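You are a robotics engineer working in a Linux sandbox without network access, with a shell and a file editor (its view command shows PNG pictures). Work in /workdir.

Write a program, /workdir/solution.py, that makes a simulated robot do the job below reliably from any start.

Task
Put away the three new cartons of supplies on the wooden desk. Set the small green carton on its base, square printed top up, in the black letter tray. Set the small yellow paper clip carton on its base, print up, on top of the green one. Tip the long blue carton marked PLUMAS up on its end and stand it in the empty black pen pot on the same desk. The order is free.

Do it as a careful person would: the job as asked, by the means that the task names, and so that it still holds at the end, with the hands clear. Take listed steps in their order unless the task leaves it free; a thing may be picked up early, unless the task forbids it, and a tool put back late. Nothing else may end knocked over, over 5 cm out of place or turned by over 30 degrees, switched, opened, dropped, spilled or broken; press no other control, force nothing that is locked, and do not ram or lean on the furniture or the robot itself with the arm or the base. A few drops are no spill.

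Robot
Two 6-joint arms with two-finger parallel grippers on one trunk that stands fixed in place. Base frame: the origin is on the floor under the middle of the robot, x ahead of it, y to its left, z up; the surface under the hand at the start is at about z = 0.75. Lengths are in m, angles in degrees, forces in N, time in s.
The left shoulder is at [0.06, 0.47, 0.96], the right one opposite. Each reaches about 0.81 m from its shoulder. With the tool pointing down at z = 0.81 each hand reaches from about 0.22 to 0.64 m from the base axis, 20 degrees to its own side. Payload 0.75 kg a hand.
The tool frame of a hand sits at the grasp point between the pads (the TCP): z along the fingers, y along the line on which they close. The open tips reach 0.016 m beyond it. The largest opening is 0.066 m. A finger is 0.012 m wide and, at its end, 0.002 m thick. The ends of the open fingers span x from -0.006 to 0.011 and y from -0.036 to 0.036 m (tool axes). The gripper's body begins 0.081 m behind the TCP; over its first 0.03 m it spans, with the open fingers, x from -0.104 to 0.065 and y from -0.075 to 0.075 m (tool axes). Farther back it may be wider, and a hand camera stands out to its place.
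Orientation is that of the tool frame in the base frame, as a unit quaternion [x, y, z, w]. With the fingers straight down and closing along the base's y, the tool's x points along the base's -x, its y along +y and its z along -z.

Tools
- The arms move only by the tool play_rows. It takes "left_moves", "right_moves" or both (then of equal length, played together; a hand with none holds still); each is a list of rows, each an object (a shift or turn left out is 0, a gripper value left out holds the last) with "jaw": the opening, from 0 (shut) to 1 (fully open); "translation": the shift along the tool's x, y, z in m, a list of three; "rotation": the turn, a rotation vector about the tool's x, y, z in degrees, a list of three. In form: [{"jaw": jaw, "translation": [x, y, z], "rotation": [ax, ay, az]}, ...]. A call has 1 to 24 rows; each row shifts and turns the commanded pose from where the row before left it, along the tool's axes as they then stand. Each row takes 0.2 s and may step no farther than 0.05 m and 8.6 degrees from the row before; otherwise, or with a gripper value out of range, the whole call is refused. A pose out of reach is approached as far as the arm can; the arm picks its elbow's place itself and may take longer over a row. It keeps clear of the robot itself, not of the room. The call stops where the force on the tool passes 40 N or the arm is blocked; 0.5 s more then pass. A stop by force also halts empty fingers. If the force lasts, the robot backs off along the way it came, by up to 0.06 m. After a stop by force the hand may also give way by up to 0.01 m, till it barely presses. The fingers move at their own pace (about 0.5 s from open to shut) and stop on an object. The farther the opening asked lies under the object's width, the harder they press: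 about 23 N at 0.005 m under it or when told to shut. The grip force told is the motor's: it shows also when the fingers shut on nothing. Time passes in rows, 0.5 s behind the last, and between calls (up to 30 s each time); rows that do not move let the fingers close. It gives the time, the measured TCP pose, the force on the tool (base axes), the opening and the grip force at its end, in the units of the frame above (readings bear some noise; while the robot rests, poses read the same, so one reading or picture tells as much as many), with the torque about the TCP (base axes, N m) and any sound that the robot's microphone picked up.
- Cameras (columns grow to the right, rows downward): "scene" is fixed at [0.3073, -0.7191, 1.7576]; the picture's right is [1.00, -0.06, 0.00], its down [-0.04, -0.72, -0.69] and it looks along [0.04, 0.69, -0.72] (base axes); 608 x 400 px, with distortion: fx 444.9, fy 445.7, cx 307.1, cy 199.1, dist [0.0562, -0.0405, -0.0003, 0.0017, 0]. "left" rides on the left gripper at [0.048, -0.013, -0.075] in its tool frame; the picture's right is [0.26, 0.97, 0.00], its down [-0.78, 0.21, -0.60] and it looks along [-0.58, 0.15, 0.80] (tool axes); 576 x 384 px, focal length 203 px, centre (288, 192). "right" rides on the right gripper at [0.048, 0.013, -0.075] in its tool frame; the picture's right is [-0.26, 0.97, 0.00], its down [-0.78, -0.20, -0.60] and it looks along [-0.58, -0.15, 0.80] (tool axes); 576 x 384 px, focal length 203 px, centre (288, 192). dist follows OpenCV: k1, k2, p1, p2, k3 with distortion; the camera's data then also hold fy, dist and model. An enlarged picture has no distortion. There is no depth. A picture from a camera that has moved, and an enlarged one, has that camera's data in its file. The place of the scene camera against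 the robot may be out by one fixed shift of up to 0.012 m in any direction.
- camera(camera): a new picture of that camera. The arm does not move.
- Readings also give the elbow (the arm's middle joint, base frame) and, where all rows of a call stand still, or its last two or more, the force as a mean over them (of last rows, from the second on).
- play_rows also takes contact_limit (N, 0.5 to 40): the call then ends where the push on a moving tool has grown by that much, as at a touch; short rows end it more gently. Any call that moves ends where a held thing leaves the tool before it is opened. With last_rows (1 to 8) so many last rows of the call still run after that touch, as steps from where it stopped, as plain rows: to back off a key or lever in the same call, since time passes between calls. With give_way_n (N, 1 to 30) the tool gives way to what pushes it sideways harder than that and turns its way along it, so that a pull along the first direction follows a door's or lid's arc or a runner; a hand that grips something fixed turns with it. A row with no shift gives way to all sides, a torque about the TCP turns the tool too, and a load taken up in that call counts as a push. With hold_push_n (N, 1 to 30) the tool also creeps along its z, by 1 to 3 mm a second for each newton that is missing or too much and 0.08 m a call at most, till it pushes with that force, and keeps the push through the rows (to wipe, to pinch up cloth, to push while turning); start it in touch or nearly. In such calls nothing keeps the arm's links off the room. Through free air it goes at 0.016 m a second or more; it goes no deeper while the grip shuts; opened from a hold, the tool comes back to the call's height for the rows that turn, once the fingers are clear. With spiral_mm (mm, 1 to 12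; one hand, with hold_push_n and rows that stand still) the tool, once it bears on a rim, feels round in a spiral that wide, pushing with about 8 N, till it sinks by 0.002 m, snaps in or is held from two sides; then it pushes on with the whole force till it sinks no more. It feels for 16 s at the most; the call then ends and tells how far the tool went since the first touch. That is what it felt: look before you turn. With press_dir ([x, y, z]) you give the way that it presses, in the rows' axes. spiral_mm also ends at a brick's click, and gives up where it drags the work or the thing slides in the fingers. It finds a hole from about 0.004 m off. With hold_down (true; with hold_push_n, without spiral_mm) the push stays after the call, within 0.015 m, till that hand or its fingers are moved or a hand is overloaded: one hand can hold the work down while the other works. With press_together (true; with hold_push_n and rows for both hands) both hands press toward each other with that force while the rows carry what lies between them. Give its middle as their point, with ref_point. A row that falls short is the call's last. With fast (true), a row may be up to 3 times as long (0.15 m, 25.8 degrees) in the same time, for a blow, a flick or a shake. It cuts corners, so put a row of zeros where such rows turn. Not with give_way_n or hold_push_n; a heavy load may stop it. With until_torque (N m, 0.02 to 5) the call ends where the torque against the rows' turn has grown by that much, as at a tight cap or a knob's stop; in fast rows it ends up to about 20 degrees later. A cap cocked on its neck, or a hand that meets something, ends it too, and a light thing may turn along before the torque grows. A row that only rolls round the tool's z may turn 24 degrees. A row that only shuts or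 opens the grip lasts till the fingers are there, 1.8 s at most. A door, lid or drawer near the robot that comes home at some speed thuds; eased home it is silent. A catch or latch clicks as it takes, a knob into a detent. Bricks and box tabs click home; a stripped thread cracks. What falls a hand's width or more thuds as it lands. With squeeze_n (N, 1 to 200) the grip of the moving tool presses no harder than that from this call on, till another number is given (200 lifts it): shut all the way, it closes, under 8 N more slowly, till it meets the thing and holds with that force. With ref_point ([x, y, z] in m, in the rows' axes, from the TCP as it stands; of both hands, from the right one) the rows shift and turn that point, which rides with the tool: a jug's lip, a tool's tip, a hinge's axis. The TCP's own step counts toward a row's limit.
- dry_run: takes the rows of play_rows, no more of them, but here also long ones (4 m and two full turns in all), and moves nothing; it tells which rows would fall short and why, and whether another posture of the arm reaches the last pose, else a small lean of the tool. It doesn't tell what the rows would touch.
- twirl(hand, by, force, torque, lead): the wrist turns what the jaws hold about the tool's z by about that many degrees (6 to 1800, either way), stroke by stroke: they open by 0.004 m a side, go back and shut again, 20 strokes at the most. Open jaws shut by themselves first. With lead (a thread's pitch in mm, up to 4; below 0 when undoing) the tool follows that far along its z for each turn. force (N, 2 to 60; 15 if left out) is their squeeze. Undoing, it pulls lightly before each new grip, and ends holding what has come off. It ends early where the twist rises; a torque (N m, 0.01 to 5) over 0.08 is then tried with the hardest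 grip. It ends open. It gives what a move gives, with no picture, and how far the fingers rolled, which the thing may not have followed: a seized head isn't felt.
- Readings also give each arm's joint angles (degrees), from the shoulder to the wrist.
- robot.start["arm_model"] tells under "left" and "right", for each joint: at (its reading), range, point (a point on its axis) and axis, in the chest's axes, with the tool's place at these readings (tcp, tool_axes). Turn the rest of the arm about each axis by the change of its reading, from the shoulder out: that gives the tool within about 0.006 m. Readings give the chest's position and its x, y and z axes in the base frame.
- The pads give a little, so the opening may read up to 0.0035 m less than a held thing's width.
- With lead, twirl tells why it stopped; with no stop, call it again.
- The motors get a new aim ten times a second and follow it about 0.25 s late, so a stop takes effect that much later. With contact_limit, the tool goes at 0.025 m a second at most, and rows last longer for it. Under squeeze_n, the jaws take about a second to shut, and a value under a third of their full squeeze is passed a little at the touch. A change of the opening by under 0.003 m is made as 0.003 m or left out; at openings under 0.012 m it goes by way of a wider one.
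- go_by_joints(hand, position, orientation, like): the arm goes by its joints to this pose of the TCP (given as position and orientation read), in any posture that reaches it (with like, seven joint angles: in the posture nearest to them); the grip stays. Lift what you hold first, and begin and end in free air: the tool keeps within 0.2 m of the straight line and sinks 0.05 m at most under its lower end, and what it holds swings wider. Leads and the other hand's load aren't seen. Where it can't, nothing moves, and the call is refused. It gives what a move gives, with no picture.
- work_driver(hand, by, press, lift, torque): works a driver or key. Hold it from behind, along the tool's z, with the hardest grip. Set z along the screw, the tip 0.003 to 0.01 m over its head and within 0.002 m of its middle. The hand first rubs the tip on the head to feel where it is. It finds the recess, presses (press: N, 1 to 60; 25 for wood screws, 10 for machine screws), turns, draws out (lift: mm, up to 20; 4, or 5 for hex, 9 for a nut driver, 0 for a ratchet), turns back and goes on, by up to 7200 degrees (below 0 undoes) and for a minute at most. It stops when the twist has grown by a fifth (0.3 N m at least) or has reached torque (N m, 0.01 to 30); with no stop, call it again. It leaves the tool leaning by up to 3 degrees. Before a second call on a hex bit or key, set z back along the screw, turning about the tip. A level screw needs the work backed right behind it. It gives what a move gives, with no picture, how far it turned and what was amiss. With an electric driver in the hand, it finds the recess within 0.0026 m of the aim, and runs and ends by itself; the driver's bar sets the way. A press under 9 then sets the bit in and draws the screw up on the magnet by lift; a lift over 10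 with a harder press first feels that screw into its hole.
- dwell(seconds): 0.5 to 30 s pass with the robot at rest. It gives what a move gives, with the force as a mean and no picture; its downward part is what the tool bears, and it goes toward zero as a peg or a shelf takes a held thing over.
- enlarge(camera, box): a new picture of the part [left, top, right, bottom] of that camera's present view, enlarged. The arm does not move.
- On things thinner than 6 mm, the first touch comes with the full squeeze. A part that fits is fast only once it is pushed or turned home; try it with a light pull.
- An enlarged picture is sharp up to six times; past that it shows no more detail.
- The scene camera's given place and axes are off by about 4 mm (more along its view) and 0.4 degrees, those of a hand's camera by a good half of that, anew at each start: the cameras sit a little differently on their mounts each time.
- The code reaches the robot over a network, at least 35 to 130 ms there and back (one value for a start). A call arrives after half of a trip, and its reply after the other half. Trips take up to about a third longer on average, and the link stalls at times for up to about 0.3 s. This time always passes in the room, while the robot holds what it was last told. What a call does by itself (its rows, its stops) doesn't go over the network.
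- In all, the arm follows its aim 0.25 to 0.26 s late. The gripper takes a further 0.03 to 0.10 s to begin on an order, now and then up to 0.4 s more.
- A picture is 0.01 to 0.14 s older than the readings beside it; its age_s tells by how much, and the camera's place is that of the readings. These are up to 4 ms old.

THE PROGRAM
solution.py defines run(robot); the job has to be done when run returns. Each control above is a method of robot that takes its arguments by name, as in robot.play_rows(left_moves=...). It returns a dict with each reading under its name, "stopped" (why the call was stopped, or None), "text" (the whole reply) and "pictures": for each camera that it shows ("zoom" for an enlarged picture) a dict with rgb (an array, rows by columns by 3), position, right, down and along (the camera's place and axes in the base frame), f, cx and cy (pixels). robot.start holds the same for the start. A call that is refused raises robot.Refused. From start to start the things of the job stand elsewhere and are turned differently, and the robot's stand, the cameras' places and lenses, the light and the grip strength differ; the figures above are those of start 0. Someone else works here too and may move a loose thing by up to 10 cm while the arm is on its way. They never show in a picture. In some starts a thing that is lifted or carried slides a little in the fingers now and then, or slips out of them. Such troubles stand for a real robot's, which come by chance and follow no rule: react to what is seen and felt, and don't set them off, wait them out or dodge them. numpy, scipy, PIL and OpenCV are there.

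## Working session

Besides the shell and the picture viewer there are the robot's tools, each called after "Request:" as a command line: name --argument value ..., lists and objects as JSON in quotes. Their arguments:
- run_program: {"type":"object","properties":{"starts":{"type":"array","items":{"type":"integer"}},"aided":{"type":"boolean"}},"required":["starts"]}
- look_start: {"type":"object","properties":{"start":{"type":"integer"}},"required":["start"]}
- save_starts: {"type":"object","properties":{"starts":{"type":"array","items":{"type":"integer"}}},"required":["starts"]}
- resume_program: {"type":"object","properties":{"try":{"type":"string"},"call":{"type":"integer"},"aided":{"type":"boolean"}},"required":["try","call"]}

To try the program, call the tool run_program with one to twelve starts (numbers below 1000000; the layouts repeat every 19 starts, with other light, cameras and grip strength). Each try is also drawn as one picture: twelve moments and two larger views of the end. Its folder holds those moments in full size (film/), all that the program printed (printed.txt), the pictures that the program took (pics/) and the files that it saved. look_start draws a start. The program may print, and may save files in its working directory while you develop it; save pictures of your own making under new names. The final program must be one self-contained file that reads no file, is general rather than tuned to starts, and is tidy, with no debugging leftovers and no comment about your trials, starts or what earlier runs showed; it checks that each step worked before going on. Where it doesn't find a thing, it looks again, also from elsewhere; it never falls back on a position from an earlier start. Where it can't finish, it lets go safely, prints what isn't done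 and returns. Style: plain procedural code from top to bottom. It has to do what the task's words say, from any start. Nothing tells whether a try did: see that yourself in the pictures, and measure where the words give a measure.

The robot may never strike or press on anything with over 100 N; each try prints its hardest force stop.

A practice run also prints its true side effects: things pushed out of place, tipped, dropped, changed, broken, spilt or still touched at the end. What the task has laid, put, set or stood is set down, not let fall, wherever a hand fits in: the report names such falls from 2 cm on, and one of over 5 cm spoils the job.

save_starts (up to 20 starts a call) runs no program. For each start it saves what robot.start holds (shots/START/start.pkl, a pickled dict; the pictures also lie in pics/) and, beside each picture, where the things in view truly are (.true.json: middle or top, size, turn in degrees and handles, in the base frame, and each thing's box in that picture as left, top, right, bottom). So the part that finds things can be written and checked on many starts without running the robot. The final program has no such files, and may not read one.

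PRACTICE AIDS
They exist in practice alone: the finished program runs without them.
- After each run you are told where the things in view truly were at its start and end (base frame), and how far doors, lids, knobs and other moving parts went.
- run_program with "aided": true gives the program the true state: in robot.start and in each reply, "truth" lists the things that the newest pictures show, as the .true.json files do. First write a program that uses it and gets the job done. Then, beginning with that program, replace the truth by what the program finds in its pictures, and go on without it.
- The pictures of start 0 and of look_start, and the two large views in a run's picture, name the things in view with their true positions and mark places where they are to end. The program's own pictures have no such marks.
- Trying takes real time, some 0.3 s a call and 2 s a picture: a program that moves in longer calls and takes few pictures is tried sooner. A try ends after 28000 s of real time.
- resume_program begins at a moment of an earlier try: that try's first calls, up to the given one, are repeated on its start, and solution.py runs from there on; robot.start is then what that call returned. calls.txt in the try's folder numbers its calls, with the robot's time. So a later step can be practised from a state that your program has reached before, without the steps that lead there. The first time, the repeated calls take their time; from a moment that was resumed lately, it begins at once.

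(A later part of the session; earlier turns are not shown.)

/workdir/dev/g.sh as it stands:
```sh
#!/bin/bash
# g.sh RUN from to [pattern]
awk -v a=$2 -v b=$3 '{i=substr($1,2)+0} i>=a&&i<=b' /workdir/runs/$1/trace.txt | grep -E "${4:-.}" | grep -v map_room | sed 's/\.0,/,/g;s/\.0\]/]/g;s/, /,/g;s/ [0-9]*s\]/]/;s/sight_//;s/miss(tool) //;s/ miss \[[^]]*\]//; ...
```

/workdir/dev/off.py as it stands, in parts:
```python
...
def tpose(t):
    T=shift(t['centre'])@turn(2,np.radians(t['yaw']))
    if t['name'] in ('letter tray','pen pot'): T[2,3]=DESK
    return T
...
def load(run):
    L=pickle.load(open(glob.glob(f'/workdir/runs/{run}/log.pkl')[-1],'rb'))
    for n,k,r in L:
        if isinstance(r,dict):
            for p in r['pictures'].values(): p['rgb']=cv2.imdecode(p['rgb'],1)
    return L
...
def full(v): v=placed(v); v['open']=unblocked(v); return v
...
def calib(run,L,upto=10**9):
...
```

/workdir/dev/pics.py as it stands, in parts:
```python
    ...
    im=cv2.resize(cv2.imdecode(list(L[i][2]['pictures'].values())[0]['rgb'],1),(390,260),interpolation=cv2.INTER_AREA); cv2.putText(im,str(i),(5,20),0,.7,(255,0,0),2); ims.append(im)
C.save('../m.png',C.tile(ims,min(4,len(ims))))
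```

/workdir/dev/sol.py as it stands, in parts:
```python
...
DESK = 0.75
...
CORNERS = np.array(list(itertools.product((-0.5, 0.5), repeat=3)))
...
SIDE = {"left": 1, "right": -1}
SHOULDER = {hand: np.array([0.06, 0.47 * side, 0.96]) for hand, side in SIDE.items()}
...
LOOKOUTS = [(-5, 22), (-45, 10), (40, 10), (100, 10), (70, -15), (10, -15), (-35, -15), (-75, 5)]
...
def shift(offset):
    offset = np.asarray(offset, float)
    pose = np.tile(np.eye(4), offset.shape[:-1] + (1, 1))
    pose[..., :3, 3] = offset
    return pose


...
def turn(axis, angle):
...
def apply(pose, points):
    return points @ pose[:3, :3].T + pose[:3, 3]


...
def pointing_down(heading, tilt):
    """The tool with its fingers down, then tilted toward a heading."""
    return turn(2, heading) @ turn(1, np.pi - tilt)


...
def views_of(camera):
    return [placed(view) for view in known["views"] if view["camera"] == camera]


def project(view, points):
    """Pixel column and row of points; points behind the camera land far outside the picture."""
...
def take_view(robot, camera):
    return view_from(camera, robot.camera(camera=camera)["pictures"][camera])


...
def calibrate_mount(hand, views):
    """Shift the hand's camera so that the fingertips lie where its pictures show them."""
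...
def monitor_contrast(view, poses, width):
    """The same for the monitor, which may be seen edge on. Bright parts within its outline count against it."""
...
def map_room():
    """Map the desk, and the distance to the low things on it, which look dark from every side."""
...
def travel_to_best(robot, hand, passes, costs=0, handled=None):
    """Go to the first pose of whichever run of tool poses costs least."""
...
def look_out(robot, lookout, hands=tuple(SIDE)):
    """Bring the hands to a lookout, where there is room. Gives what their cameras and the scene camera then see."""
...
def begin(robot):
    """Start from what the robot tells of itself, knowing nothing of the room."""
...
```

View /workdir/m.png

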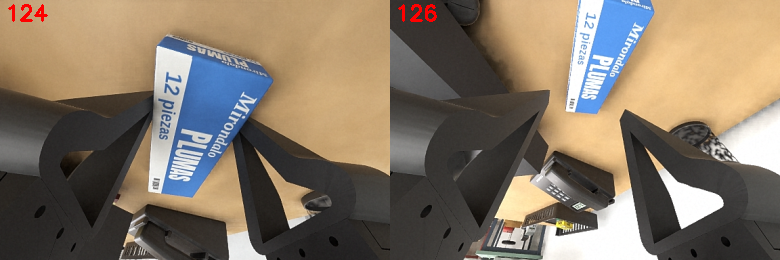

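```bash
cd /workdir/dev; cat clear.py | cut -c1-220; for s in 141 145; do grep -h "search_outline mon" ../runs/019_start$s/trace.txt | cut -c1-100; done; ./g.sh 019_start141 158 170 travel; ./g.sh 019_start145 105 118 'travel|pot'; python3 - <<'E'
import pickle
for s in (141,145):
    L=pickle.load(open(f'/workdir/runs/019_start{s}/log.pkl','rb')); last=None
    for i,(n,k,r) in enumerate(L):
        for t in (r.get('truth') or []):
            if t['name']=='print computer' and (t['centre'],t['yaw'])!=last: last=(t['centre'],t['yaw']); print(s,i,t)
E
```

```text
from off import *
import sys
for d in sorted(glob.glob(f'/workdir/runs/{sys.argv[1]}/log.pkl')):
    L=pickle.load(open(d,'rb')); st=L[0][2]; ch=np.array(st['chest axes']).T; known['stand']=frame(ch,st['chest position']-ch@[0,0,.96]); T={}
    for n,k,r in L:
        if isinstance(r,dict):
            for t in r.get('truth') or []: T.setdefault(t['name'],t)
    T={**C.truth(int(d.split('start')[1].split('/')[0])%19),**T}
    N=tpose(T['notepad']); ob={'phone':(N@shift([.257,.046,.04]),np.array([.2,.19,.09])),'pot':(shift(T['pen pot']['centre']),None),'tray':(shift([0,0,.0325])@tpose(T['letter tray']),TRAY)}
    if 'print computer' in T: ob['mon']=(tpose(T['print computer'])@shift([0,-.01,.046]),np.array([.45,.04,.27]))
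    if 'computer mouse' in T: ob['mouse']=(tpose(T['computer mouse']),np.array([.055,.1,.034]))
    best={}; prev=st
    for i,(n,k,r) in enumerate(L):
        if n not in('play_rows','go_by_joints') or isinstance(r,str): continue
        for h in SIDE:
            a,b=read_joints(h,prev),read_joints(h,r)
            if abs(a-b).max()<.02: continue
            B=arm_balls(h,np.linspace(a,b,25))[0]
            for m,(P,s) in ob.items():
                if m=='pot': g=post_distance(B,P[:3,3],.04,.848)
                elif m=='tray': g=np.hypot((abs((B-P[:3,3])@P[:3,:2])-s[:2]/2).max(-1),np.maximum(B[...,2]-.815,0))
                else: g=box_distance(B,P,s)
                g=g-BALL_RADII; best[m]=min(best.get(m,(9,)),(g.min(),i,int(g.min(0).argmin())))
        prev=r
    print(d.split('/')[3],' '.join(f'{m} {v[0]*1000:.0f}@{v[1]}b{v[2]}' for m,v in best.items() if v[0]<float(sys.argv[2] if len(sys.argv)>2 else .03)))
[14 23s] search_outline monitor 0.44 [0.37, 1.17]  
[20 30s] search_outline monitor 0.80 [-0.2, 0.99] err [-17.0, 3.0, -181.0] yaw 92.5 
[29 39s] search_outline monitor 0.80 [-0.2, 0.99] err [-17.0, 3.0, -181.0] yaw 92.5 
[37 60s] search_outline monitor 0.79 [-0.19, 0.97] err [-4.0, -10.0, -181.0] yaw 92.5 (1.1s)
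[147 231s] search_outline monitor 0.49 [-0.28, 1.08] err [-95.0, 101.0, -181.0] yaw 92.5 (1.8s)
[14 23s] search_outline monitor 0.19 [0.17, 0.49]  
[20 30s] search_outline monitor 0.32 [-0.32, 0.77] err [-9.0, -112.0, -181.0] yaw 133.0 
[29 38s] search_outline monitor 0.32 [-0.32, 0.77] err [-9.0, -112.0, -181.0] yaw 133.0 
[36 57s] search_outline monitor 0.24 [-0.2, 0.62] err [112.0, -260.0, -181.0] yaw 33.0 (1.2s)
[103 161s] search_outline monitor 0.23 [-0.2, 0.62] err [108.0, -260.0, -181.0] yaw 31.5 (1.6s)
[162] travel left [-88,19,103,44,48,94] at [0.18,0.92,0.91] 
[165] travel left [-76,8,119,86,54,62] at [0.32,0.83,0.99] 
[167] travel left [-75,6,117,78,51,70] at [0.32,0.83,1] 
[118] travel left [-55,-30,150,-6,25,11] at [0.22,0.69,0.95] 
141 15 {'name': 'print computer', 'centre': [-0.184, 0.983, 0.931], 'size': [0.45, 0.165, 0.362], 'yaw': -51.0, 'tilt': 0, 'foot_top_z': [0.75, 1.112]}
145 15 {'name': 'print computer', 'centre': [-0.31, 0.878, 0.931], 'size': [0.45, 0.165, 0.362], 'yaw': -39.0, 'tilt': 0, 'foot_top_z': [0.75, 1.112]}
145 114 {'name': 'print computer', 'centre': [-0.311, 0.878, 0.931], 'size': [0.45, 0.165, 0.362], 'yaw': -40.0, 'tilt': 0, 'foot_top_z': [0.75, 1.112]}
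```

```bash
cd /workdir/dev; cat off.py | cut -c1-200; echo ----; cat t17.py | cut -c1-220
```

```text
import common as C, sol as S, numpy as np, cv2, pickle, glob, json, time, types
from sol import *
NAME={'green':'eyelet box','yellow':'paper clip box','blue':'pen box','tray':'letter tray','pot':'pen pot'}
np.set_printoptions(precision=3,suppress=True,linewidth=170)
def init(st): begin(types.SimpleNamespace(start=st))
def mk(p,cam,reading):
    v=placed(dict(p,camera=cam,reading=reading)); v['open']=unblocked(v); return v
def tpose(t):
    T=shift(t['centre'])@turn(2,np.radians(t['yaw']))
    if t['name'] in ('letter tray','pen pot'): T[2,3]=DESK
    return T
def drawbox(im,v,T,size,col=(255,0,0)):
    uv=project(v,apply(T,CORNERS*size))
    for i in range(8):
        for j in range(i):
            if abs(CORNERS[i]-CORNERS[j]).sum()==1: cv2.line(im,np.round(uv[i]).astype(int).tolist(),np.round(uv[j]).astype(int).tolist(),col,1)
def drawpot(im,v,c,col=(255,0,0)):
    a=np.linspace(0,6.283,40)
    for z in (0,POT_HEIGHT): cv2.polylines(im,[np.round(project(v,np.c_[c[0]+.04*np.cos(a),c[1]+.04*np.sin(a),0*a+DESK+z])).astype(np.int32)],True,col,1)
def load(run):
    L=pickle.load(open(glob.glob(f'/workdir/runs/{run}/log.pkl')[-1],'rb'))
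    for n,k,r in L:
        if isinstance(r,dict):
            for p in r['pictures'].values(): p['rgb']=cv2.imdecode(p['rgb'],1)
    return L
class Done(BaseException): pass
class Fake:
    class Refused(Exception): pass
    def __init__(s,L,upto=10**9): s.L=L; s.i=0; s.start=L[0][2]; s.upto=upto
    def __getattr__(s,n):
        def f(**k):
            s.i+=1
            if s.i>=min(len(s.L),s.upto+1): raise Done()
            m,kk,r=s.L[s.i]
            if m!=n: print('diverged at',s.i,m,n); raise Done()
            if isinstance(r,str): raise s.Refused(r)
            return r
        return f
def replay(L,upto):
    try: S.run(Fake(L,upto))
    except Done: pass
def views(L):
    "all pictures of a log as (index, kind, view)"
    rd=L[0][2]; out=[]
    for i,(n,k,r) in enumerate(L):
        if isinstance(r,str) or i==0: continue
        if n in('camera','enlarge'): out.append((i,n,dict(list(r['pictures'].values())[0],camera=k['camera'],reading=rd,truth={t['name']:t for t in r.get('truth') or []})))
        else: rd=r
    return out
def full(v): v=placed(v); v['open']=unblocked(v); return v
def roompic():
    solid=known['room']<0; top=np.where(solid.any(2),solid.shape[2]-np.argmax(solid[...,::-1],2),0)
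    ims=[]
    for k in (2,10,18,26,34):
        im=np.dstack([solid[...,k]*255,(known['bare']>0)*120,0*top]).astype(np.uint8)
        for n,p in list(known['poses'].items())+[(h,shift(SHOULDER[h])) for h in SIDE]:
            c=np.round((p[:2,3]-GRID_START[:2])/CELL).astype(int); cv2.circle(im,(int(c[1]),int(c[0])),2,(0,200,255),-1)
        ims.append(cv2.resize(im[::-1,::-1],None,fx=2,fy=2,interpolation=0))
    return ims
import re
def calib(run,L,upto=10**9):
    "restore calibration from the log without replaying"
    init(L[0][2]); V=views(L)
    for h in SIDE: calibrate_mount(h,[full(v) for i,n,v in V if n=='camera' and v['camera']==h][:3])
    for l in open(glob.glob(f'/workdir/runs/{run}/trace.txt')[-1]):
        m=re.match(r'\[(\d+) .* sight_carton (\w+) .* off (\[.*?\])',l)
        if m and int(m[1])<=upto: known['offsets'][m[2]]=np.radians(eval(m[3])); known['sightings'][m[2]].append(int(m[1]))
    T={t['name']:t for t in L[0][2].get('truth') or []}
    for i,n,v in V: T={**T,**v['truth']}; v['truth']=T
    return V
----
from off import *
import sys
so=S.search_outline; sc=[0]
def f(*a):
    r=so(*a); sc[0]=round(float(r[1]),2); return r
S.search_outline=f
for d in sorted(glob.glob(f'../runs/{sys.argv[1]}/trace.txt')):
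    run=d.split('/')[2]; L=load(run); V=calib(run,L); known['sightings']={h:[] for h in SIDE}
    for h in SIDE: known['offsets'][h]=np.zeros(6)
    W=[full(v) for i,n,v in V if n=='camera'][:9]; T=V[-1][2]['truth']; o=run[9:]
    e=lambda p,t:'-' if p is None else str(p[:2,3].round(2)) if t is None else f"{((p[:2,3]-t['centre'][:2])*1000).round()} {(np.degrees(np.arctan2(p[1,0],p[0,0]))-t['yaw']+45)%90-45:.0f}"
    known['views']+=W[:6]; map_room(); find_monitor(); o+=f" mon0 {e(known['poses'].get('monitor'),T.get('print computer'))} {sc[0]}"
    known['views']+=W[6:]; map_room()
    for n,tn,F in (('tray','letter tray',find_tray),('monitor','print computer',find_monitor)):
        t0=time.time(); F(); o+=f" | {n} {e(known['poses'].get(n),T.get(tn))} {sc[0]} {time.time()-t0:.1f}s"
    print(o)
```

```bash
cd /workdir/dev; cat > t22.py <<'E'
from off import *
import sys
ims=[]
for run,idx in (('019_start145',(7,13,17,20,23,103)),('019_start141',(13,17,20,23,36,147))):
    L=load(run); V=calib(run,L); T=V[-1][2]['truth']['print computer']
    print([i for i,n,v in V if v['camera']=='left' and n=='camera'][:9])
    for j in idx:
        i,n,v=min((x for x in V if x[2]['camera']=='left' and x[1]=='camera'),key=lambda x:abs(x[0]-j)); v=full(v); im=v['rgb'].copy()
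        P=tpose(T)@shift([0,-.01,.046]); 
        pts=apply(P,np.vstack([np.linspace(a,b,30) for a in CORNERS for b in CORNERS if abs(a-b).sum()==1])*[.45,.03,.27]); pts=pts[(pts-v['eye'][:3,3])@v['eye'][:3,2]>.02]
        for u in project(v,pts): cv2.circle(im,np.round(u).astype(int).tolist(),2,(255,0,0),-1)
        M=P@turn(2,np.pi/2); M[2,3]=DESK
        a=cv2.resize(im[...,::-1],(345,230),interpolation=cv2.INTER_AREA); cv2.putText(a,f"{i} {monitor_contrast(v,M[None],.012)[0]:.2f}",(3,16),0,.6,(0,255,0),2); ims.append(a)
cv2.imwrite('../m.png',np.vstack([np.hstack(ims[i:i+4]) for i in range(0,12,4)]))
E
python3 t22.py
```

```text
[8, 13, 17, 20, 24, 32, 34, 36, 39]
[8, 13, 17, 20, 24, 32, 35, 37, 39]
```

View /workdir/m.png

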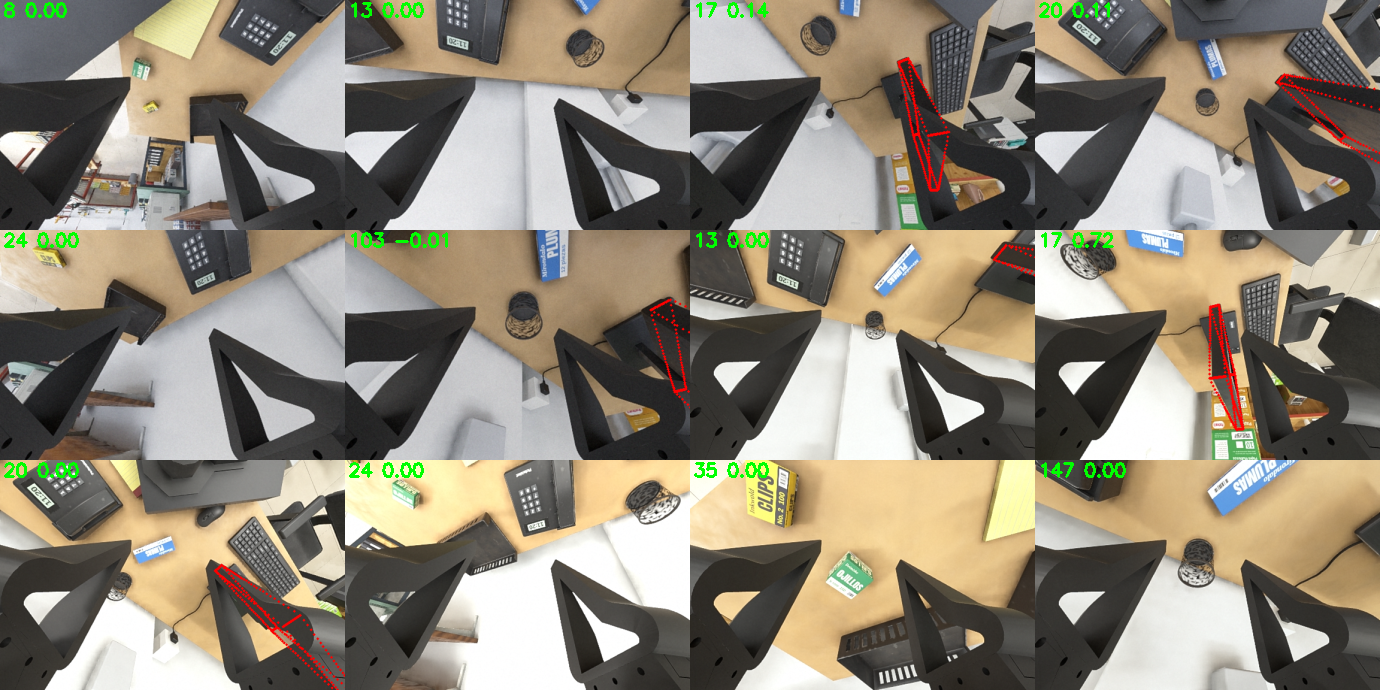

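```bash
cd /workdir/dev; cat > probe7.py <<'E'

def lookout_pose(hand, heading, tilt, more=0):
    heading = np.radians(heading * SIDE[hand])
    return shift(SHOULDER[hand] + turn(2, heading)[:3, :3] @ [0.22, 0, 0.2]) @ pointing_down(heading+np.radians(more), np.radians(tilt))
def _run(robot):
    begin(robot)
    for lookout in LOOKOUTS[1:3]:
        look_out(robot, lookout)
    for hand in SIDE:
        calibrate_mount(hand, views_of(hand))
    map_room()
    for lk in [(85,10),(100,10),(115,10),(130,10),(120,32),(100,32),(70,30,60),(45,35,75),(70,-15),(-5,22)]:
        travel_to_best(robot,'left',[[lookout_pose('left',*lk)]]); take_view(robot,'left')
E
python3 build.py wrap.py probe7.py
```

```text
(no output)
```

Request:
run_program --starts '[141,145,150,160,183,188,202]' --aided true

```text
start 141: the program ran to its end; ended at 56 s after 35 calls; force stops 0; side effects: none; picture: runs/020_start141/film.png
truly, at the start (base frame, m): eyelet box middle [0.457, 0.053, 0.77], turned 58.0 degrees; letter tray middle [0.678, 0.267, 0.782], turned -143.0 degrees; paper clip box middle [0.353, -0.071, 0.763], turned 169.0 degrees; pen box middle [0.176, 0.718, 0.762], turned 13.0 degrees; pen pot middle [0.336, 0.833, 0.799], turned -165.0 degrees; notepad middle [0.185, 0.356, 0.754], turned 29.0 degrees; handset middle [0.351, 0.571, 0.816], turned -61.0 degrees; desk phone zero key middle [0.368, 0.468, 0.788], slid to -0.0 (shut 0.0, open 0.002); desk phone nine key middle [0.394, 0.46, 0.794], slid to -0.0 (shut 0.0, open 0.002); desk phone middle [0.388, 0.519, 0.793], turned -61.0 degrees; computer mouse middle [-0.05, 0.614, 0.769], turned -57.0 degrees
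truly, at the end (base frame, m): eyelet box middle [0.457, 0.053, 0.77], turned 58.0 degrees; letter tray middle [0.678, 0.267, 0.782], turned -143.0 degrees; paper clip box middle [0.353, -0.071, 0.763], turned 169.0 degrees; pen box middle [0.176, 0.718, 0.762], turned 13.0 degrees; pen pot middle [0.336, 0.833, 0.799], turned -165.0 degrees; handset middle [0.351, 0.571, 0.816], turned -61.0 degrees; desk phone zero key middle [0.368, 0.468, 0.788], slid to -0.0 (shut 0.0, open 0.002); desk phone nine key middle [0.394, 0.46, 0.794], slid to -0.0 (shut 0.0, open 0.002); desk phone middle [0.388, 0.519, 0.793], turned -61.0 degrees; notepad middle [0.185, 0.356, 0.754], turned 29.0 degrees
truly, parts that move: desk phone zero key slides from 0 (shut) to 2 (open) mm: -0 at the start, -0 to -0 on the way, -0 at the end; desk phone nine key slides from 0 (shut) to 2 (open) mm: -0 at the start, -0 to -0 on the way, -0 at the end

start 145: the program ran to its end; ended at 55 s after 35 calls; force stops 0; side effects: none; picture: runs/020_start145/film.png
truly, at the start (base frame, m): eyelet box middle [0.299, 0.117, 0.77], turned 129.0 degrees; letter tray middle [0.728, 0.275, 0.782], turned 68.0 degrees; paper clip box middle [0.489, 0.023, 0.763], turned 92.0 degrees; pen box middle [0.073, 0.639, 0.762], turned -71.0 degrees; pen pot middle [0.108, 0.793, 0.799], turned -58.0 degrees; handset middle [0.301, 0.588, 0.816], turned -49.0 degrees; desk phone zero key middle [0.338, 0.49, 0.788], slid to -0.0 (shut 0.0, open 0.002); notepad middle [0.182, 0.343, 0.754], turned 41.0 degrees; desk phone nine key middle [0.366, 0.487, 0.794], slid to -0.0 (shut 0.0, open 0.002); desk phone middle [0.347, 0.544, 0.793], turned -49.0 degrees
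truly, at the end (base frame, m): eyelet box middle [0.299, 0.117, 0.77], turned 129.0 degrees; letter tray middle [0.728, 0.275, 0.782], turned 68.0 degrees; paper clip box middle [0.489, 0.023, 0.763], turned 92.0 degrees; pen box middle [0.073, 0.639, 0.762], turned -71.0 degrees; pen pot middle [0.108, 0.793, 0.799], turned -58.0 degrees; handset middle [0.301, 0.588, 0.816], turned -49.0 degrees; desk phone nine key middle [0.366, 0.487, 0.794], slid to -0.0 (shut 0.0, open 0.002); desk phone zero key middle [0.338, 0.49, 0.788], slid to -0.0 (shut 0.0, open 0.002); desk phone middle [0.347, 0.544, 0.793], turned -49.0 degrees; notepad middle [0.182, 0.343, 0.754], turned 41.0 degrees
truly, parts that move: desk phone zero key slides from 0 (shut) to 2 (open) mm: -0 at the start, -0 to -0 on the way, -0 at the end; desk phone nine key slides from 0 (shut) to 2 (open) mm: -0 at the start, -0 to -0 on the way, -0 at the end

start 150: the program ran to its end; ended at 56 s after 35 calls; force stops 0; side effects: none; picture: runs/020_start150/film.png
truly, at the start (base frame, m): eyelet box middle [0.46, 0.191, 0.77], turned 43.0 degrees; letter tray middle [0.771, 0.348, 0.782], turned 32.0 degrees; paper clip box middle [0.401, 0.104, 0.763], turned 180.0 degrees; pen box middle [0.075, 0.704, 0.762], turned -31.0 degrees; pen pot middle [0.25, 0.874, 0.799], turned 175.0 degrees; notepad middle [0.196, 0.367, 0.754], turned 40.0 degrees; desk phone zero key middle [0.354, 0.511, 0.788], slid to -0.0 (shut 0.0, open 0.002); handset middle [0.319, 0.609, 0.816], turned -50.0 degrees; desk phone nine key middle [0.382, 0.507, 0.794], slid to -0.0 (shut 0.0, open 0.002); desk phone middle [0.365, 0.564, 0.793], turned -50.0 degrees; computer mouse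 middle [-0.082, 0.569, 0.769], turned -48.0 degrees
truly, at the end (base frame, m): eyelet box middle [0.46, 0.191, 0.77], turned 43.0 degrees; letter tray middle [0.771, 0.348, 0.782], turned 32.0 degrees; paper clip box middle [0.401, 0.104, 0.763], turned 180.0 degrees; pen box middle [0.075, 0.704, 0.762], turned -31.0 degrees; pen pot middle [0.25, 0.874, 0.799], turned 175.0 degrees; handset middle [0.319, 0.609, 0.816], turned -50.0 degrees; desk phone zero key middle [0.354, 0.511, 0.788], slid to -0.0 (shut 0.0, open 0.002); desk phone nine key middle [0.382, 0.507, 0.794], slid to -0.0 (shut 0.0, open 0.002); desk phone middle [0.365, 0.564, 0.793], turned -50.0 degrees; notepad middle [0.196, 0.367, 0.754], turned 40.0 degrees
truly, parts that move: desk phone zero key slides from 0 (shut) to 2 (open) mm: -0 at the start, -0 to -0 on the way, -0 at the end; desk phone nine key slides from 0 (shut) to 2 (open) mm: -0 at the start, -0 to -0 on the way, -0 at the end

start 160: the program ran to its end; ended at 57 s after 35 calls; force stops 0; side effects: none; picture: runs/020_start160/film.png
truly, at the start (base frame, m): eyelet box middle [0.457, 0.053, 0.77], turned 58.0 degrees; letter tray middle [0.678, 0.267, 0.782], turned -143.0 degrees; paper clip box middle [0.353, -0.071, 0.763], turned 169.0 degrees; pen box middle [0.176, 0.718, 0.762], turned 13.0 degrees; pen pot middle [0.336, 0.833, 0.799], turned -165.0 degrees; notepad middle [0.185, 0.356, 0.754], turned 29.0 degrees; handset middle [0.351, 0.571, 0.816], turned -61.0 degrees; desk phone zero key middle [0.368, 0.468, 0.788], slid to -0.0 (shut 0.0, open 0.002); desk phone nine key middle [0.394, 0.46, 0.794], slid to -0.0 (shut 0.0, open 0.002); desk phone middle [0.388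, 0.519, 0.793], turned -61.0 degrees; computer mouse middle [-0.05, 0.614, 0.769], turned -57.0 degrees
truly, at the end (base frame, m): eyelet box middle [0.457, 0.053, 0.77], turned 58.0 degrees; letter tray middle [0.678, 0.267, 0.782], turned -143.0 degrees; paper clip box middle [0.353, -0.071, 0.763], turned 169.0 degrees; pen box middle [0.176, 0.718, 0.762], turned 13.0 degrees; pen pot middle [0.336, 0.833, 0.799], turned -165.0 degrees; handset middle [0.351, 0.571, 0.816], turned -61.0 degrees; desk phone zero key middle [0.368, 0.468, 0.788], slid to -0.0 (shut 0.0, open 0.002); desk phone nine key middle [0.394, 0.46, 0.794], slid to -0.0 (shut 0.0, open 0.002); desk phone middle [0.388, 0.519, 0.793], turned -61.0 degrees; notepad middle [0.185, 0.356, 0.754], turned 29.0 degrees
truly, parts that move: desk phone zero key slides from 0 (shut) to 2 (open) mm: -0 at the start, -0 to -0 on the way, -0 at the end; desk phone nine key slides from 0 (shut) to 2 (open) mm: -0 at the start, -0 to -0 on the way, -0 at the end

start 183: the program ran to its end; ended at 56 s after 35 calls; force stops 0; side effects: none; picture: runs/020_start183/film.png
truly, at the start (base frame, m): eyelet box middle [0.299, 0.117, 0.77], turned 129.0 degrees; letter tray middle [0.728, 0.275, 0.782], turned 68.0 degrees; paper clip box middle [0.489, 0.023, 0.763], turned 92.0 degrees; pen box middle [0.073, 0.639, 0.762], turned -71.0 degrees; pen pot middle [0.108, 0.793, 0.799], turned -58.0 degrees; handset middle [0.301, 0.588, 0.816], turned -49.0 degrees; desk phone zero key middle [0.338, 0.49, 0.788], slid to -0.0 (shut 0.0, open 0.002); notepad middle [0.182, 0.343, 0.754], turned 41.0 degrees; desk phone nine key middle [0.366, 0.487, 0.794], slid to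 -0.0 (shut 0.0, open 0.002); desk phone middle [0.347, 0.544, 0.793], turned -49.0 degrees
truly, at the end (base frame, m): letter tray middle [0.728, 0.275, 0.782], turned 68.0 degrees; paper clip box middle [0.489, 0.023, 0.763], turned 92.0 degrees; pen box middle [0.073, 0.639, 0.762], turned -71.0 degrees; pen pot middle [0.108, 0.793, 0.799], turned -58.0 degrees; handset middle [0.301, 0.588, 0.816], turned -49.0 degrees; desk phone nine key middle [0.366, 0.487, 0.794], slid to -0.0 (shut 0.0, open 0.002); desk phone zero key middle [0.338, 0.49, 0.788], slid to -0.0 (shut 0.0, open 0.002); desk phone middle [0.347, 0.544, 0.793], turned -49.0 degrees; notepad middle [0.182, 0.343, 0.754], turned 41.0 degrees
truly, parts that move: desk phone zero key slides from 0 (shut) to 2 (open) mm: -0 at the start, -0 to -0 on the way, -0 at the end; desk phone nine key slides from 0 (shut) to 2 (open) mm: -0 at the start, -0 to -0 on the way, -0 at the end

start 188: the program ran to its end; ended at 56 s after 35 calls; force stops 0; side effects: none; picture: runs/020_start188/film.png
truly, at the start (base frame, m): eyelet box middle [0.46, 0.191, 0.77], turned 43.0 degrees; letter tray middle [0.771, 0.348, 0.782], turned 32.0 degrees; paper clip box middle [0.401, 0.104, 0.763], turned 180.0 degrees; pen box middle [0.075, 0.704, 0.762], turned -31.0 degrees; pen pot middle [0.25, 0.874, 0.799], turned 175.0 degrees; notepad middle [0.196, 0.367, 0.754], turned 40.0 degrees; desk phone zero key middle [0.354, 0.511, 0.788], slid to -0.0 (shut 0.0, open 0.002); handset middle [0.319, 0.609, 0.816], turned -50.0 degrees; desk phone nine key middle [0.382, 0.507, 0.794], slid to -0.0 (shut 0.0, open 0.002); desk phone middle [0.365, 0.564, 0.793], turned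 -50.0 degrees; computer mouse middle [-0.082, 0.569, 0.769], turned -48.0 degrees
truly, at the end (base frame, m): eyelet box middle [0.46, 0.191, 0.77], turned 43.0 degrees; letter tray middle [0.771, 0.348, 0.782], turned 32.0 degrees; paper clip box middle [0.401, 0.104, 0.763], turned 180.0 degrees; pen box middle [0.075, 0.704, 0.762], turned -31.0 degrees; pen pot middle [0.25, 0.874, 0.799], turned 175.0 degrees; handset middle [0.319, 0.609, 0.816], turned -50.0 degrees; desk phone zero key middle [0.354, 0.511, 0.788], slid to -0.0 (shut 0.0, open 0.002); desk phone nine key middle [0.382, 0.507, 0.794], slid to -0.0 (shut 0.0, open 0.002); desk phone middle [0.365, 0.564, 0.793], turned -50.0 degrees; notepad middle [0.196, 0.367, 0.754], turned 40.0 degrees
truly, parts that move: desk phone zero key slides from 0 (shut) to 2 (open) mm: -0 at the start, -0 to -0 on the way, -0 at the end; desk phone nine key slides from 0 (shut) to 2 (open) mm: -0 at the start, -0 to -0 on the way, -0 at the end

start 202: the program ran to its end; ended at 55 s after 35 calls; force stops 0; side effects: none; picture: runs/020_start202/film.png
truly, at the start (base frame, m): eyelet box middle [0.299, 0.117, 0.77], turned 129.0 degrees; letter tray middle [0.728, 0.275, 0.782], turned 68.0 degrees; paper clip box middle [0.489, 0.023, 0.763], turned 92.0 degrees; pen box middle [0.073, 0.639, 0.762], turned -71.0 degrees; pen pot middle [0.108, 0.793, 0.799], turned -58.0 degrees; handset middle [0.301, 0.588, 0.816], turned -49.0 degrees; desk phone zero key middle [0.338, 0.49, 0.788], slid to -0.0 (shut 0.0, open 0.002); notepad middle [0.182, 0.343, 0.754], turned 41.0 degrees; desk phone nine key middle [0.366, 0.487, 0.794], slid to -0.0 (shut 0.0, open 0.002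); desk phone middle [0.347, 0.544, 0.793], turned -49.0 degrees; computer mouse middle [-0.099, 0.54, 0.769], turned -47.0 degrees
truly, at the end (base frame, m): eyelet box middle [0.299, 0.117, 0.77], turned 129.0 degrees; letter tray middle [0.728, 0.275, 0.782], turned 68.0 degrees; paper clip box middle [0.489, 0.023, 0.763], turned 92.0 degrees; pen box middle [0.073, 0.639, 0.762], turned -71.0 degrees; pen pot middle [0.108, 0.793, 0.799], turned -58.0 degrees; handset middle [0.301, 0.588, 0.816], turned -49.0 degrees; desk phone nine key middle [0.366, 0.487, 0.794], slid to -0.0 (shut 0.0, open 0.002); desk phone zero key middle [0.338, 0.49, 0.788], slid to -0.0 (shut 0.0, open 0.002); desk phone middle [0.347, 0.544, 0.793], turned -49.0 degrees; notepad middle [0.182, 0.343, 0.754], turned 41.0 degrees
truly, parts that move: desk phone zero key slides from 0 (shut) to 2 (open) mm: -0 at the start, -0 to -0 on the way, -0 at the end; desk phone nine key slides from 0 (shut) to 2 (open) mm: -0 at the start, -0 to -0 on the way, -0 at the end
```

```bash
cd /workdir/dev && ls && wc -l p*.py && cat p0_head.py && cat t17.py t22.py
```

```text
a1.py
a10.py
a11.py
a12.py
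a13.py
a14.py
a2.py
a3.py
a4.py
a5.py
a6.py
a7.py
a8.py
a9.py
audit.py
bak1
bak2
bak3
bak4
boot.pkl
build.py
cand.pkl
clear.py
common.py
e1.py
e2.py
e3.py
e4.py
ed.py
final_v1.py
fing.pkl
g.sh
kin.py
lint.py
off.py
p0_head.py
p1_geo.py
p2_pic.py
p3_find.py
p4_room.py
p5_move.py
p6_plan.py
p7_look.py
p8_job.py
pics.py
prints.pkl
prints_old.pkl
probe2.py
probe3.py
probe4.py
probe5.py
probe6.py
probe7.py
rect.pkl
rect0.pkl
rows.pkl
slips.py
sol.py
t1.py
t10.py
t11.py
t12.py
t13.py
t14.py
t15.py
t16.py
t17.py
t18.py
t19.py
t2.py
t20.py
t21.py
t22.py
t3.py
t4.py
t5.py
t6.py
t7.py
t8.py
t9.py
tr.sh
vis0.py
wrap.py
   87 p0_head.py
  112 p1_geo.py
  187 p2_pic.py
  334 p3_find.py
  130 p4_room.py
  177 p5_move.py
  133 p6_plan.py
  201 p7_look.py
  267 p8_job.py
    9 pics.py
   38 probe2.py
   21 probe3.py
   17 probe4.py
   30 probe5.py
   16 probe6.py
   13 probe7.py
 1772 total
"""Put away three cartons: green into the letter tray, yellow onto green, blue upright into the pen pot.

Poses are 4 x 4 matrices in the base frame, lengths are in metres and angles in radians.
A carton's frame sits in its middle, with x along the lettering and z out of its printed top.
"""
import itertools

import cv2
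import numpy as np
from scipy import ndimage
from scipy.optimize import least_squares
from scipy.spatial import KDTree
from scipy.spatial.transform import Rotation

# The things of the job.
DESK = 0.75
FLOOR = DESK + 0.004
SIZE = {"green": np.array([0.06, 0.06, 0.04]),
        "yellow": np.array([0.07, 0.048, 0.026]),
        "blue": np.array([0.155, 0.055, 0.024])}
TRAY = np.array([0.255, 0.345, 0.065])
PANEL, PANEL_MIDDLE = np.array([0.03, 0.45, 0.27]), np.array([0, 0, 0.227])  # the monitor, which is in the way
POT_RADIUS, POT_HEIGHT = 0.04, 0.098
CIRCLE = np.array([(np.cos(angle), np.sin(angle), 0) for angle in np.radians(np.arange(0, 360, 7.5))])
RIM = CIRCLE * 0.0395 + [0, 0, 0.095]  # the middle line of the pot's solid rim
DESTINATION = {"green": "tray", "yellow": "green", "blue": "pot"}
COLOUR = {"green": (95, 175, 0.22), "yellow": (46, 66, 0.52), "blue": (195, 230, 0.33)}  # hues, least saturation
TINT = {"green": (-1, 1, 0), "yellow": (0, 1, -1), "blue": (-1, 0, 1)}  # mixes of red, green and blue that show it

# Each face of a carton: its normal, its print's right and down, and which of the prints it bears.
TOP, LONG_SIDE, SHORT_SIDE, BASE = range(4)
FACES = [(np.array(normal), np.array(right), np.array(down), kind) for normal, right, down, kind in [
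    ((0, 0, 1), (1, 0, 0), (0, -1, 0), TOP),
    ((0, -1, 0), (1, 0, 0), (0, 0, -1), LONG_SIDE), ((0, 1, 0), (-1, 0, 0), (0, 0, -1), LONG_SIDE),
    ((1, 0, 0), (0, 1, 0), (0, 0, -1), SHORT_SIDE), ((-1, 0, 0), (0, -1, 0), (0, 0, -1), SHORT_SIDE),
    ((0, 0, -1), (1, 0, 0), (0, 1, 0), BASE)]]
CORNERS = np.array(list(itertools.product((-0.5, 0.5), repeat=3)))
OUTLINE = np.vstack([CORNERS, CORNERS * [0.33, 1, 1]])

#PRINTS#

# The robot.
SIDE = {"left": 1, "right": -1}
SHOULDER = {hand: np.array([0.06, 0.47 * side, 0.96]) for hand, side in SIDE.items()}
UPPER_ARM, FOREARM, HAND, ELBOW_BEND = 0.3059, 0.3, 0.2, np.radians(11.31)
LOWEST = np.radians([-175, -75, 2, -175, -105, -175])
HIGHEST = np.radians([175, 70, 178, 175, 126, 175])
PLATE_MIDDLE, PLATE_SIZE = np.array([-0.04, 0.0, 0.813]), np.array([0.44, 1.22, 0.04])
OPENING = 0.066
PAD = np.array([0.004, 0.0, 0.011])  # midway between the spots where the fingertips bear
SQUEEZE = {"green": 13, "yellow": 13, "blue": 19}

# The outline of the right hand's open fingertips as its camera sees it; the left one is its mirror image.
TIP_OUTLINES = np.array([
    [(0.0166, -0.033, -0.008), (0.0091, -0.033, 0.0167), (-0.0011, -0.033, 0.0166), (-0.0089, -0.033, -0.02)],
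    [(-0.0041, 0.033, -0.02), (-0.0011, 0.033, 0.0166), (0.0091, 0.033, 0.0167), (0.0181, 0.033, -0.008)]])
# Corners that enclose one finger, with y counted outward from its tip.
FINGER = np.array([(x, y, z) for xs, ys, z in [((-0.003, 0.011), (-0.001, 0.002), 0.018),
                                               ((-0.026, 0.029), (0.007, 0.027), -0.046),
                                               ((-0.022, 0.02), (0.008, 0.026), -0.072)] for x in xs for y in ys])
# Balls that enclose the open right gripper: x, y, z, radius, and how much closer than the rest each may come.
HAND_BALLS = np.array(
    [(x, y * side, z, radius, leeway) for side in (1, -1) for x, y, z, radius, leeway in [
        (0.004, 0.035, 0.011, 0.005, 0.018), (0.003, 0.038, -0.003, 0.008, 0.012), (0.002, 0.043, -0.02, 0.013, 0.008),
        (0.012, 0.05, -0.045, 0.015, 0.004), (-0.014, 0.05, -0.045, 0.015, 0.004), (0, 0.05, -0.066, 0.018, 0),
        (-0.002, 0.058, -0.087, 0.023, 0), (-0.002, 0.025, -0.087, 0.023, 0), (-0.093, 0.008, -0.115, 0.025, 0)]]
    + [(0.051, 0.013, -0.084, 0.016, 0), (-0.06, 0, -0.122, 0.024, 0), (-0.013, 0, -0.112, 0.032, 0),
       (-0.005, 0, -0.155, 0.036, 0), (0, 0, -0.2, 0.042, 0)])
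# Seven more balls each enclose the forearm and the upper arm.
BALL_RADII, BALL_LEEWAY = np.r_[HAND_BALLS[:, 3], [0.035] * 14], np.r_[HAND_BALLS[:, 4], [0] * 14]

# The grid on which the desk and the other things on it are mapped.
CELL = 0.0125
GRID_START, GRID_SHAPE = np.array([-0.5, -1.1, DESK + 0.025]), (130, 184, 14)

# Where the hands look from: degrees toward their own side, and tilt. At the first one they rest.
LOOKOUTS = [(-5, 22), (-45, 10), (40, 10), (100, 10), (70, -15), (10, -15), (-35, -15), (-75, 5)]
CARRY_HEIGHT = DESK + 0.125
TOO_COSTLY = 120

# What the program has learnt so far; begin() sets it up.
known = {}


class Trouble(Exception):
    """A step did not work."""

from off import *
import sys
so=S.search_outline; sc=[0]
def f(*a):
    r=so(*a); sc[0]=round(float(r[1]),2); return r
S.search_outline=f
for d in sorted(glob.glob(f'../runs/{sys.argv[1]}/trace.txt')):
    run=d.split('/')[2]; L=load(run); V=calib(run,L); known['sightings']={h:[] for h in SIDE}
    for h in SIDE: known['offsets'][h]=np.zeros(6)
    W=[full(v) for i,n,v in V if n=='camera'][:9]; T=V[-1][2]['truth']; o=run[9:]
    e=lambda p,t:'-' if p is None else str(p[:2,3].round(2)) if t is None else f"{((p[:2,3]-t['centre'][:2])*1000).round()} {(np.degrees(np.arctan2(p[1,0],p[0,0]))-t['yaw']+45)%90-45:.0f}"
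    known['views']+=W[:6]; map_room(); find_monitor(); o+=f" mon0 {e(known['poses'].get('monitor'),T.get('print computer'))} {sc[0]}"
    known['views']+=W[6:]; map_room()
    for n,tn,F in (('tray','letter tray',find_tray),('monitor','print computer',find_monitor)):
        t0=time.time(); F(); o+=f" | {n} {e(known['poses'].get(n),T.get(tn))} {sc[0]} {time.time()-t0:.1f}s"
    print(o)
from off import *
import sys
ims=[]
for run,idx in (('019_start145',(7,13,17,20,23,103)),('019_start141',(13,17,20,23,36,147))):
    L=load(run); V=calib(run,L); T=V[-1][2]['truth']['print computer']
    print([i for i,n,v in V if v['camera']=='left' and n=='camera'][:9])
    for j in idx:
        i,n,v=min((x for x in V if x[2]['camera']=='left' and x[1]=='camera'),key=lambda x:abs(x[0]-j)); v=full(v); im=v['rgb'].copy()
        P=tpose(T)@shift([0,-.01,.046]); 
        pts=apply(P,np.vstack([np.linspace(a,b,30) for a in CORNERS for b in CORNERS if abs(a-b).sum()==1])*[.45,.03,.27]); pts=pts[(pts-v['eye'][:3,3])@v['eye'][:3,2]>.02]
        for u in project(v,pts): cv2.circle(im,np.round(u).astype(int).tolist(),2,(255,0,0),-1)
        M=P@turn(2,np.pi/2); M[2,3]=DESK
        a=cv2.resize(im[...,::-1],(345,230),interpolation=cv2.INTER_AREA); cv2.putText(a,f"{i} {monitor_contrast(v,M[None],.012)[0]:.2f}",(3,16),0,.6,(0,255,0),2); ims.append(a)
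cv2.imwrite('../m.png',np.vstack([np.hstack(ims[i:i+4]) for i in range(0,12,4)]))
```

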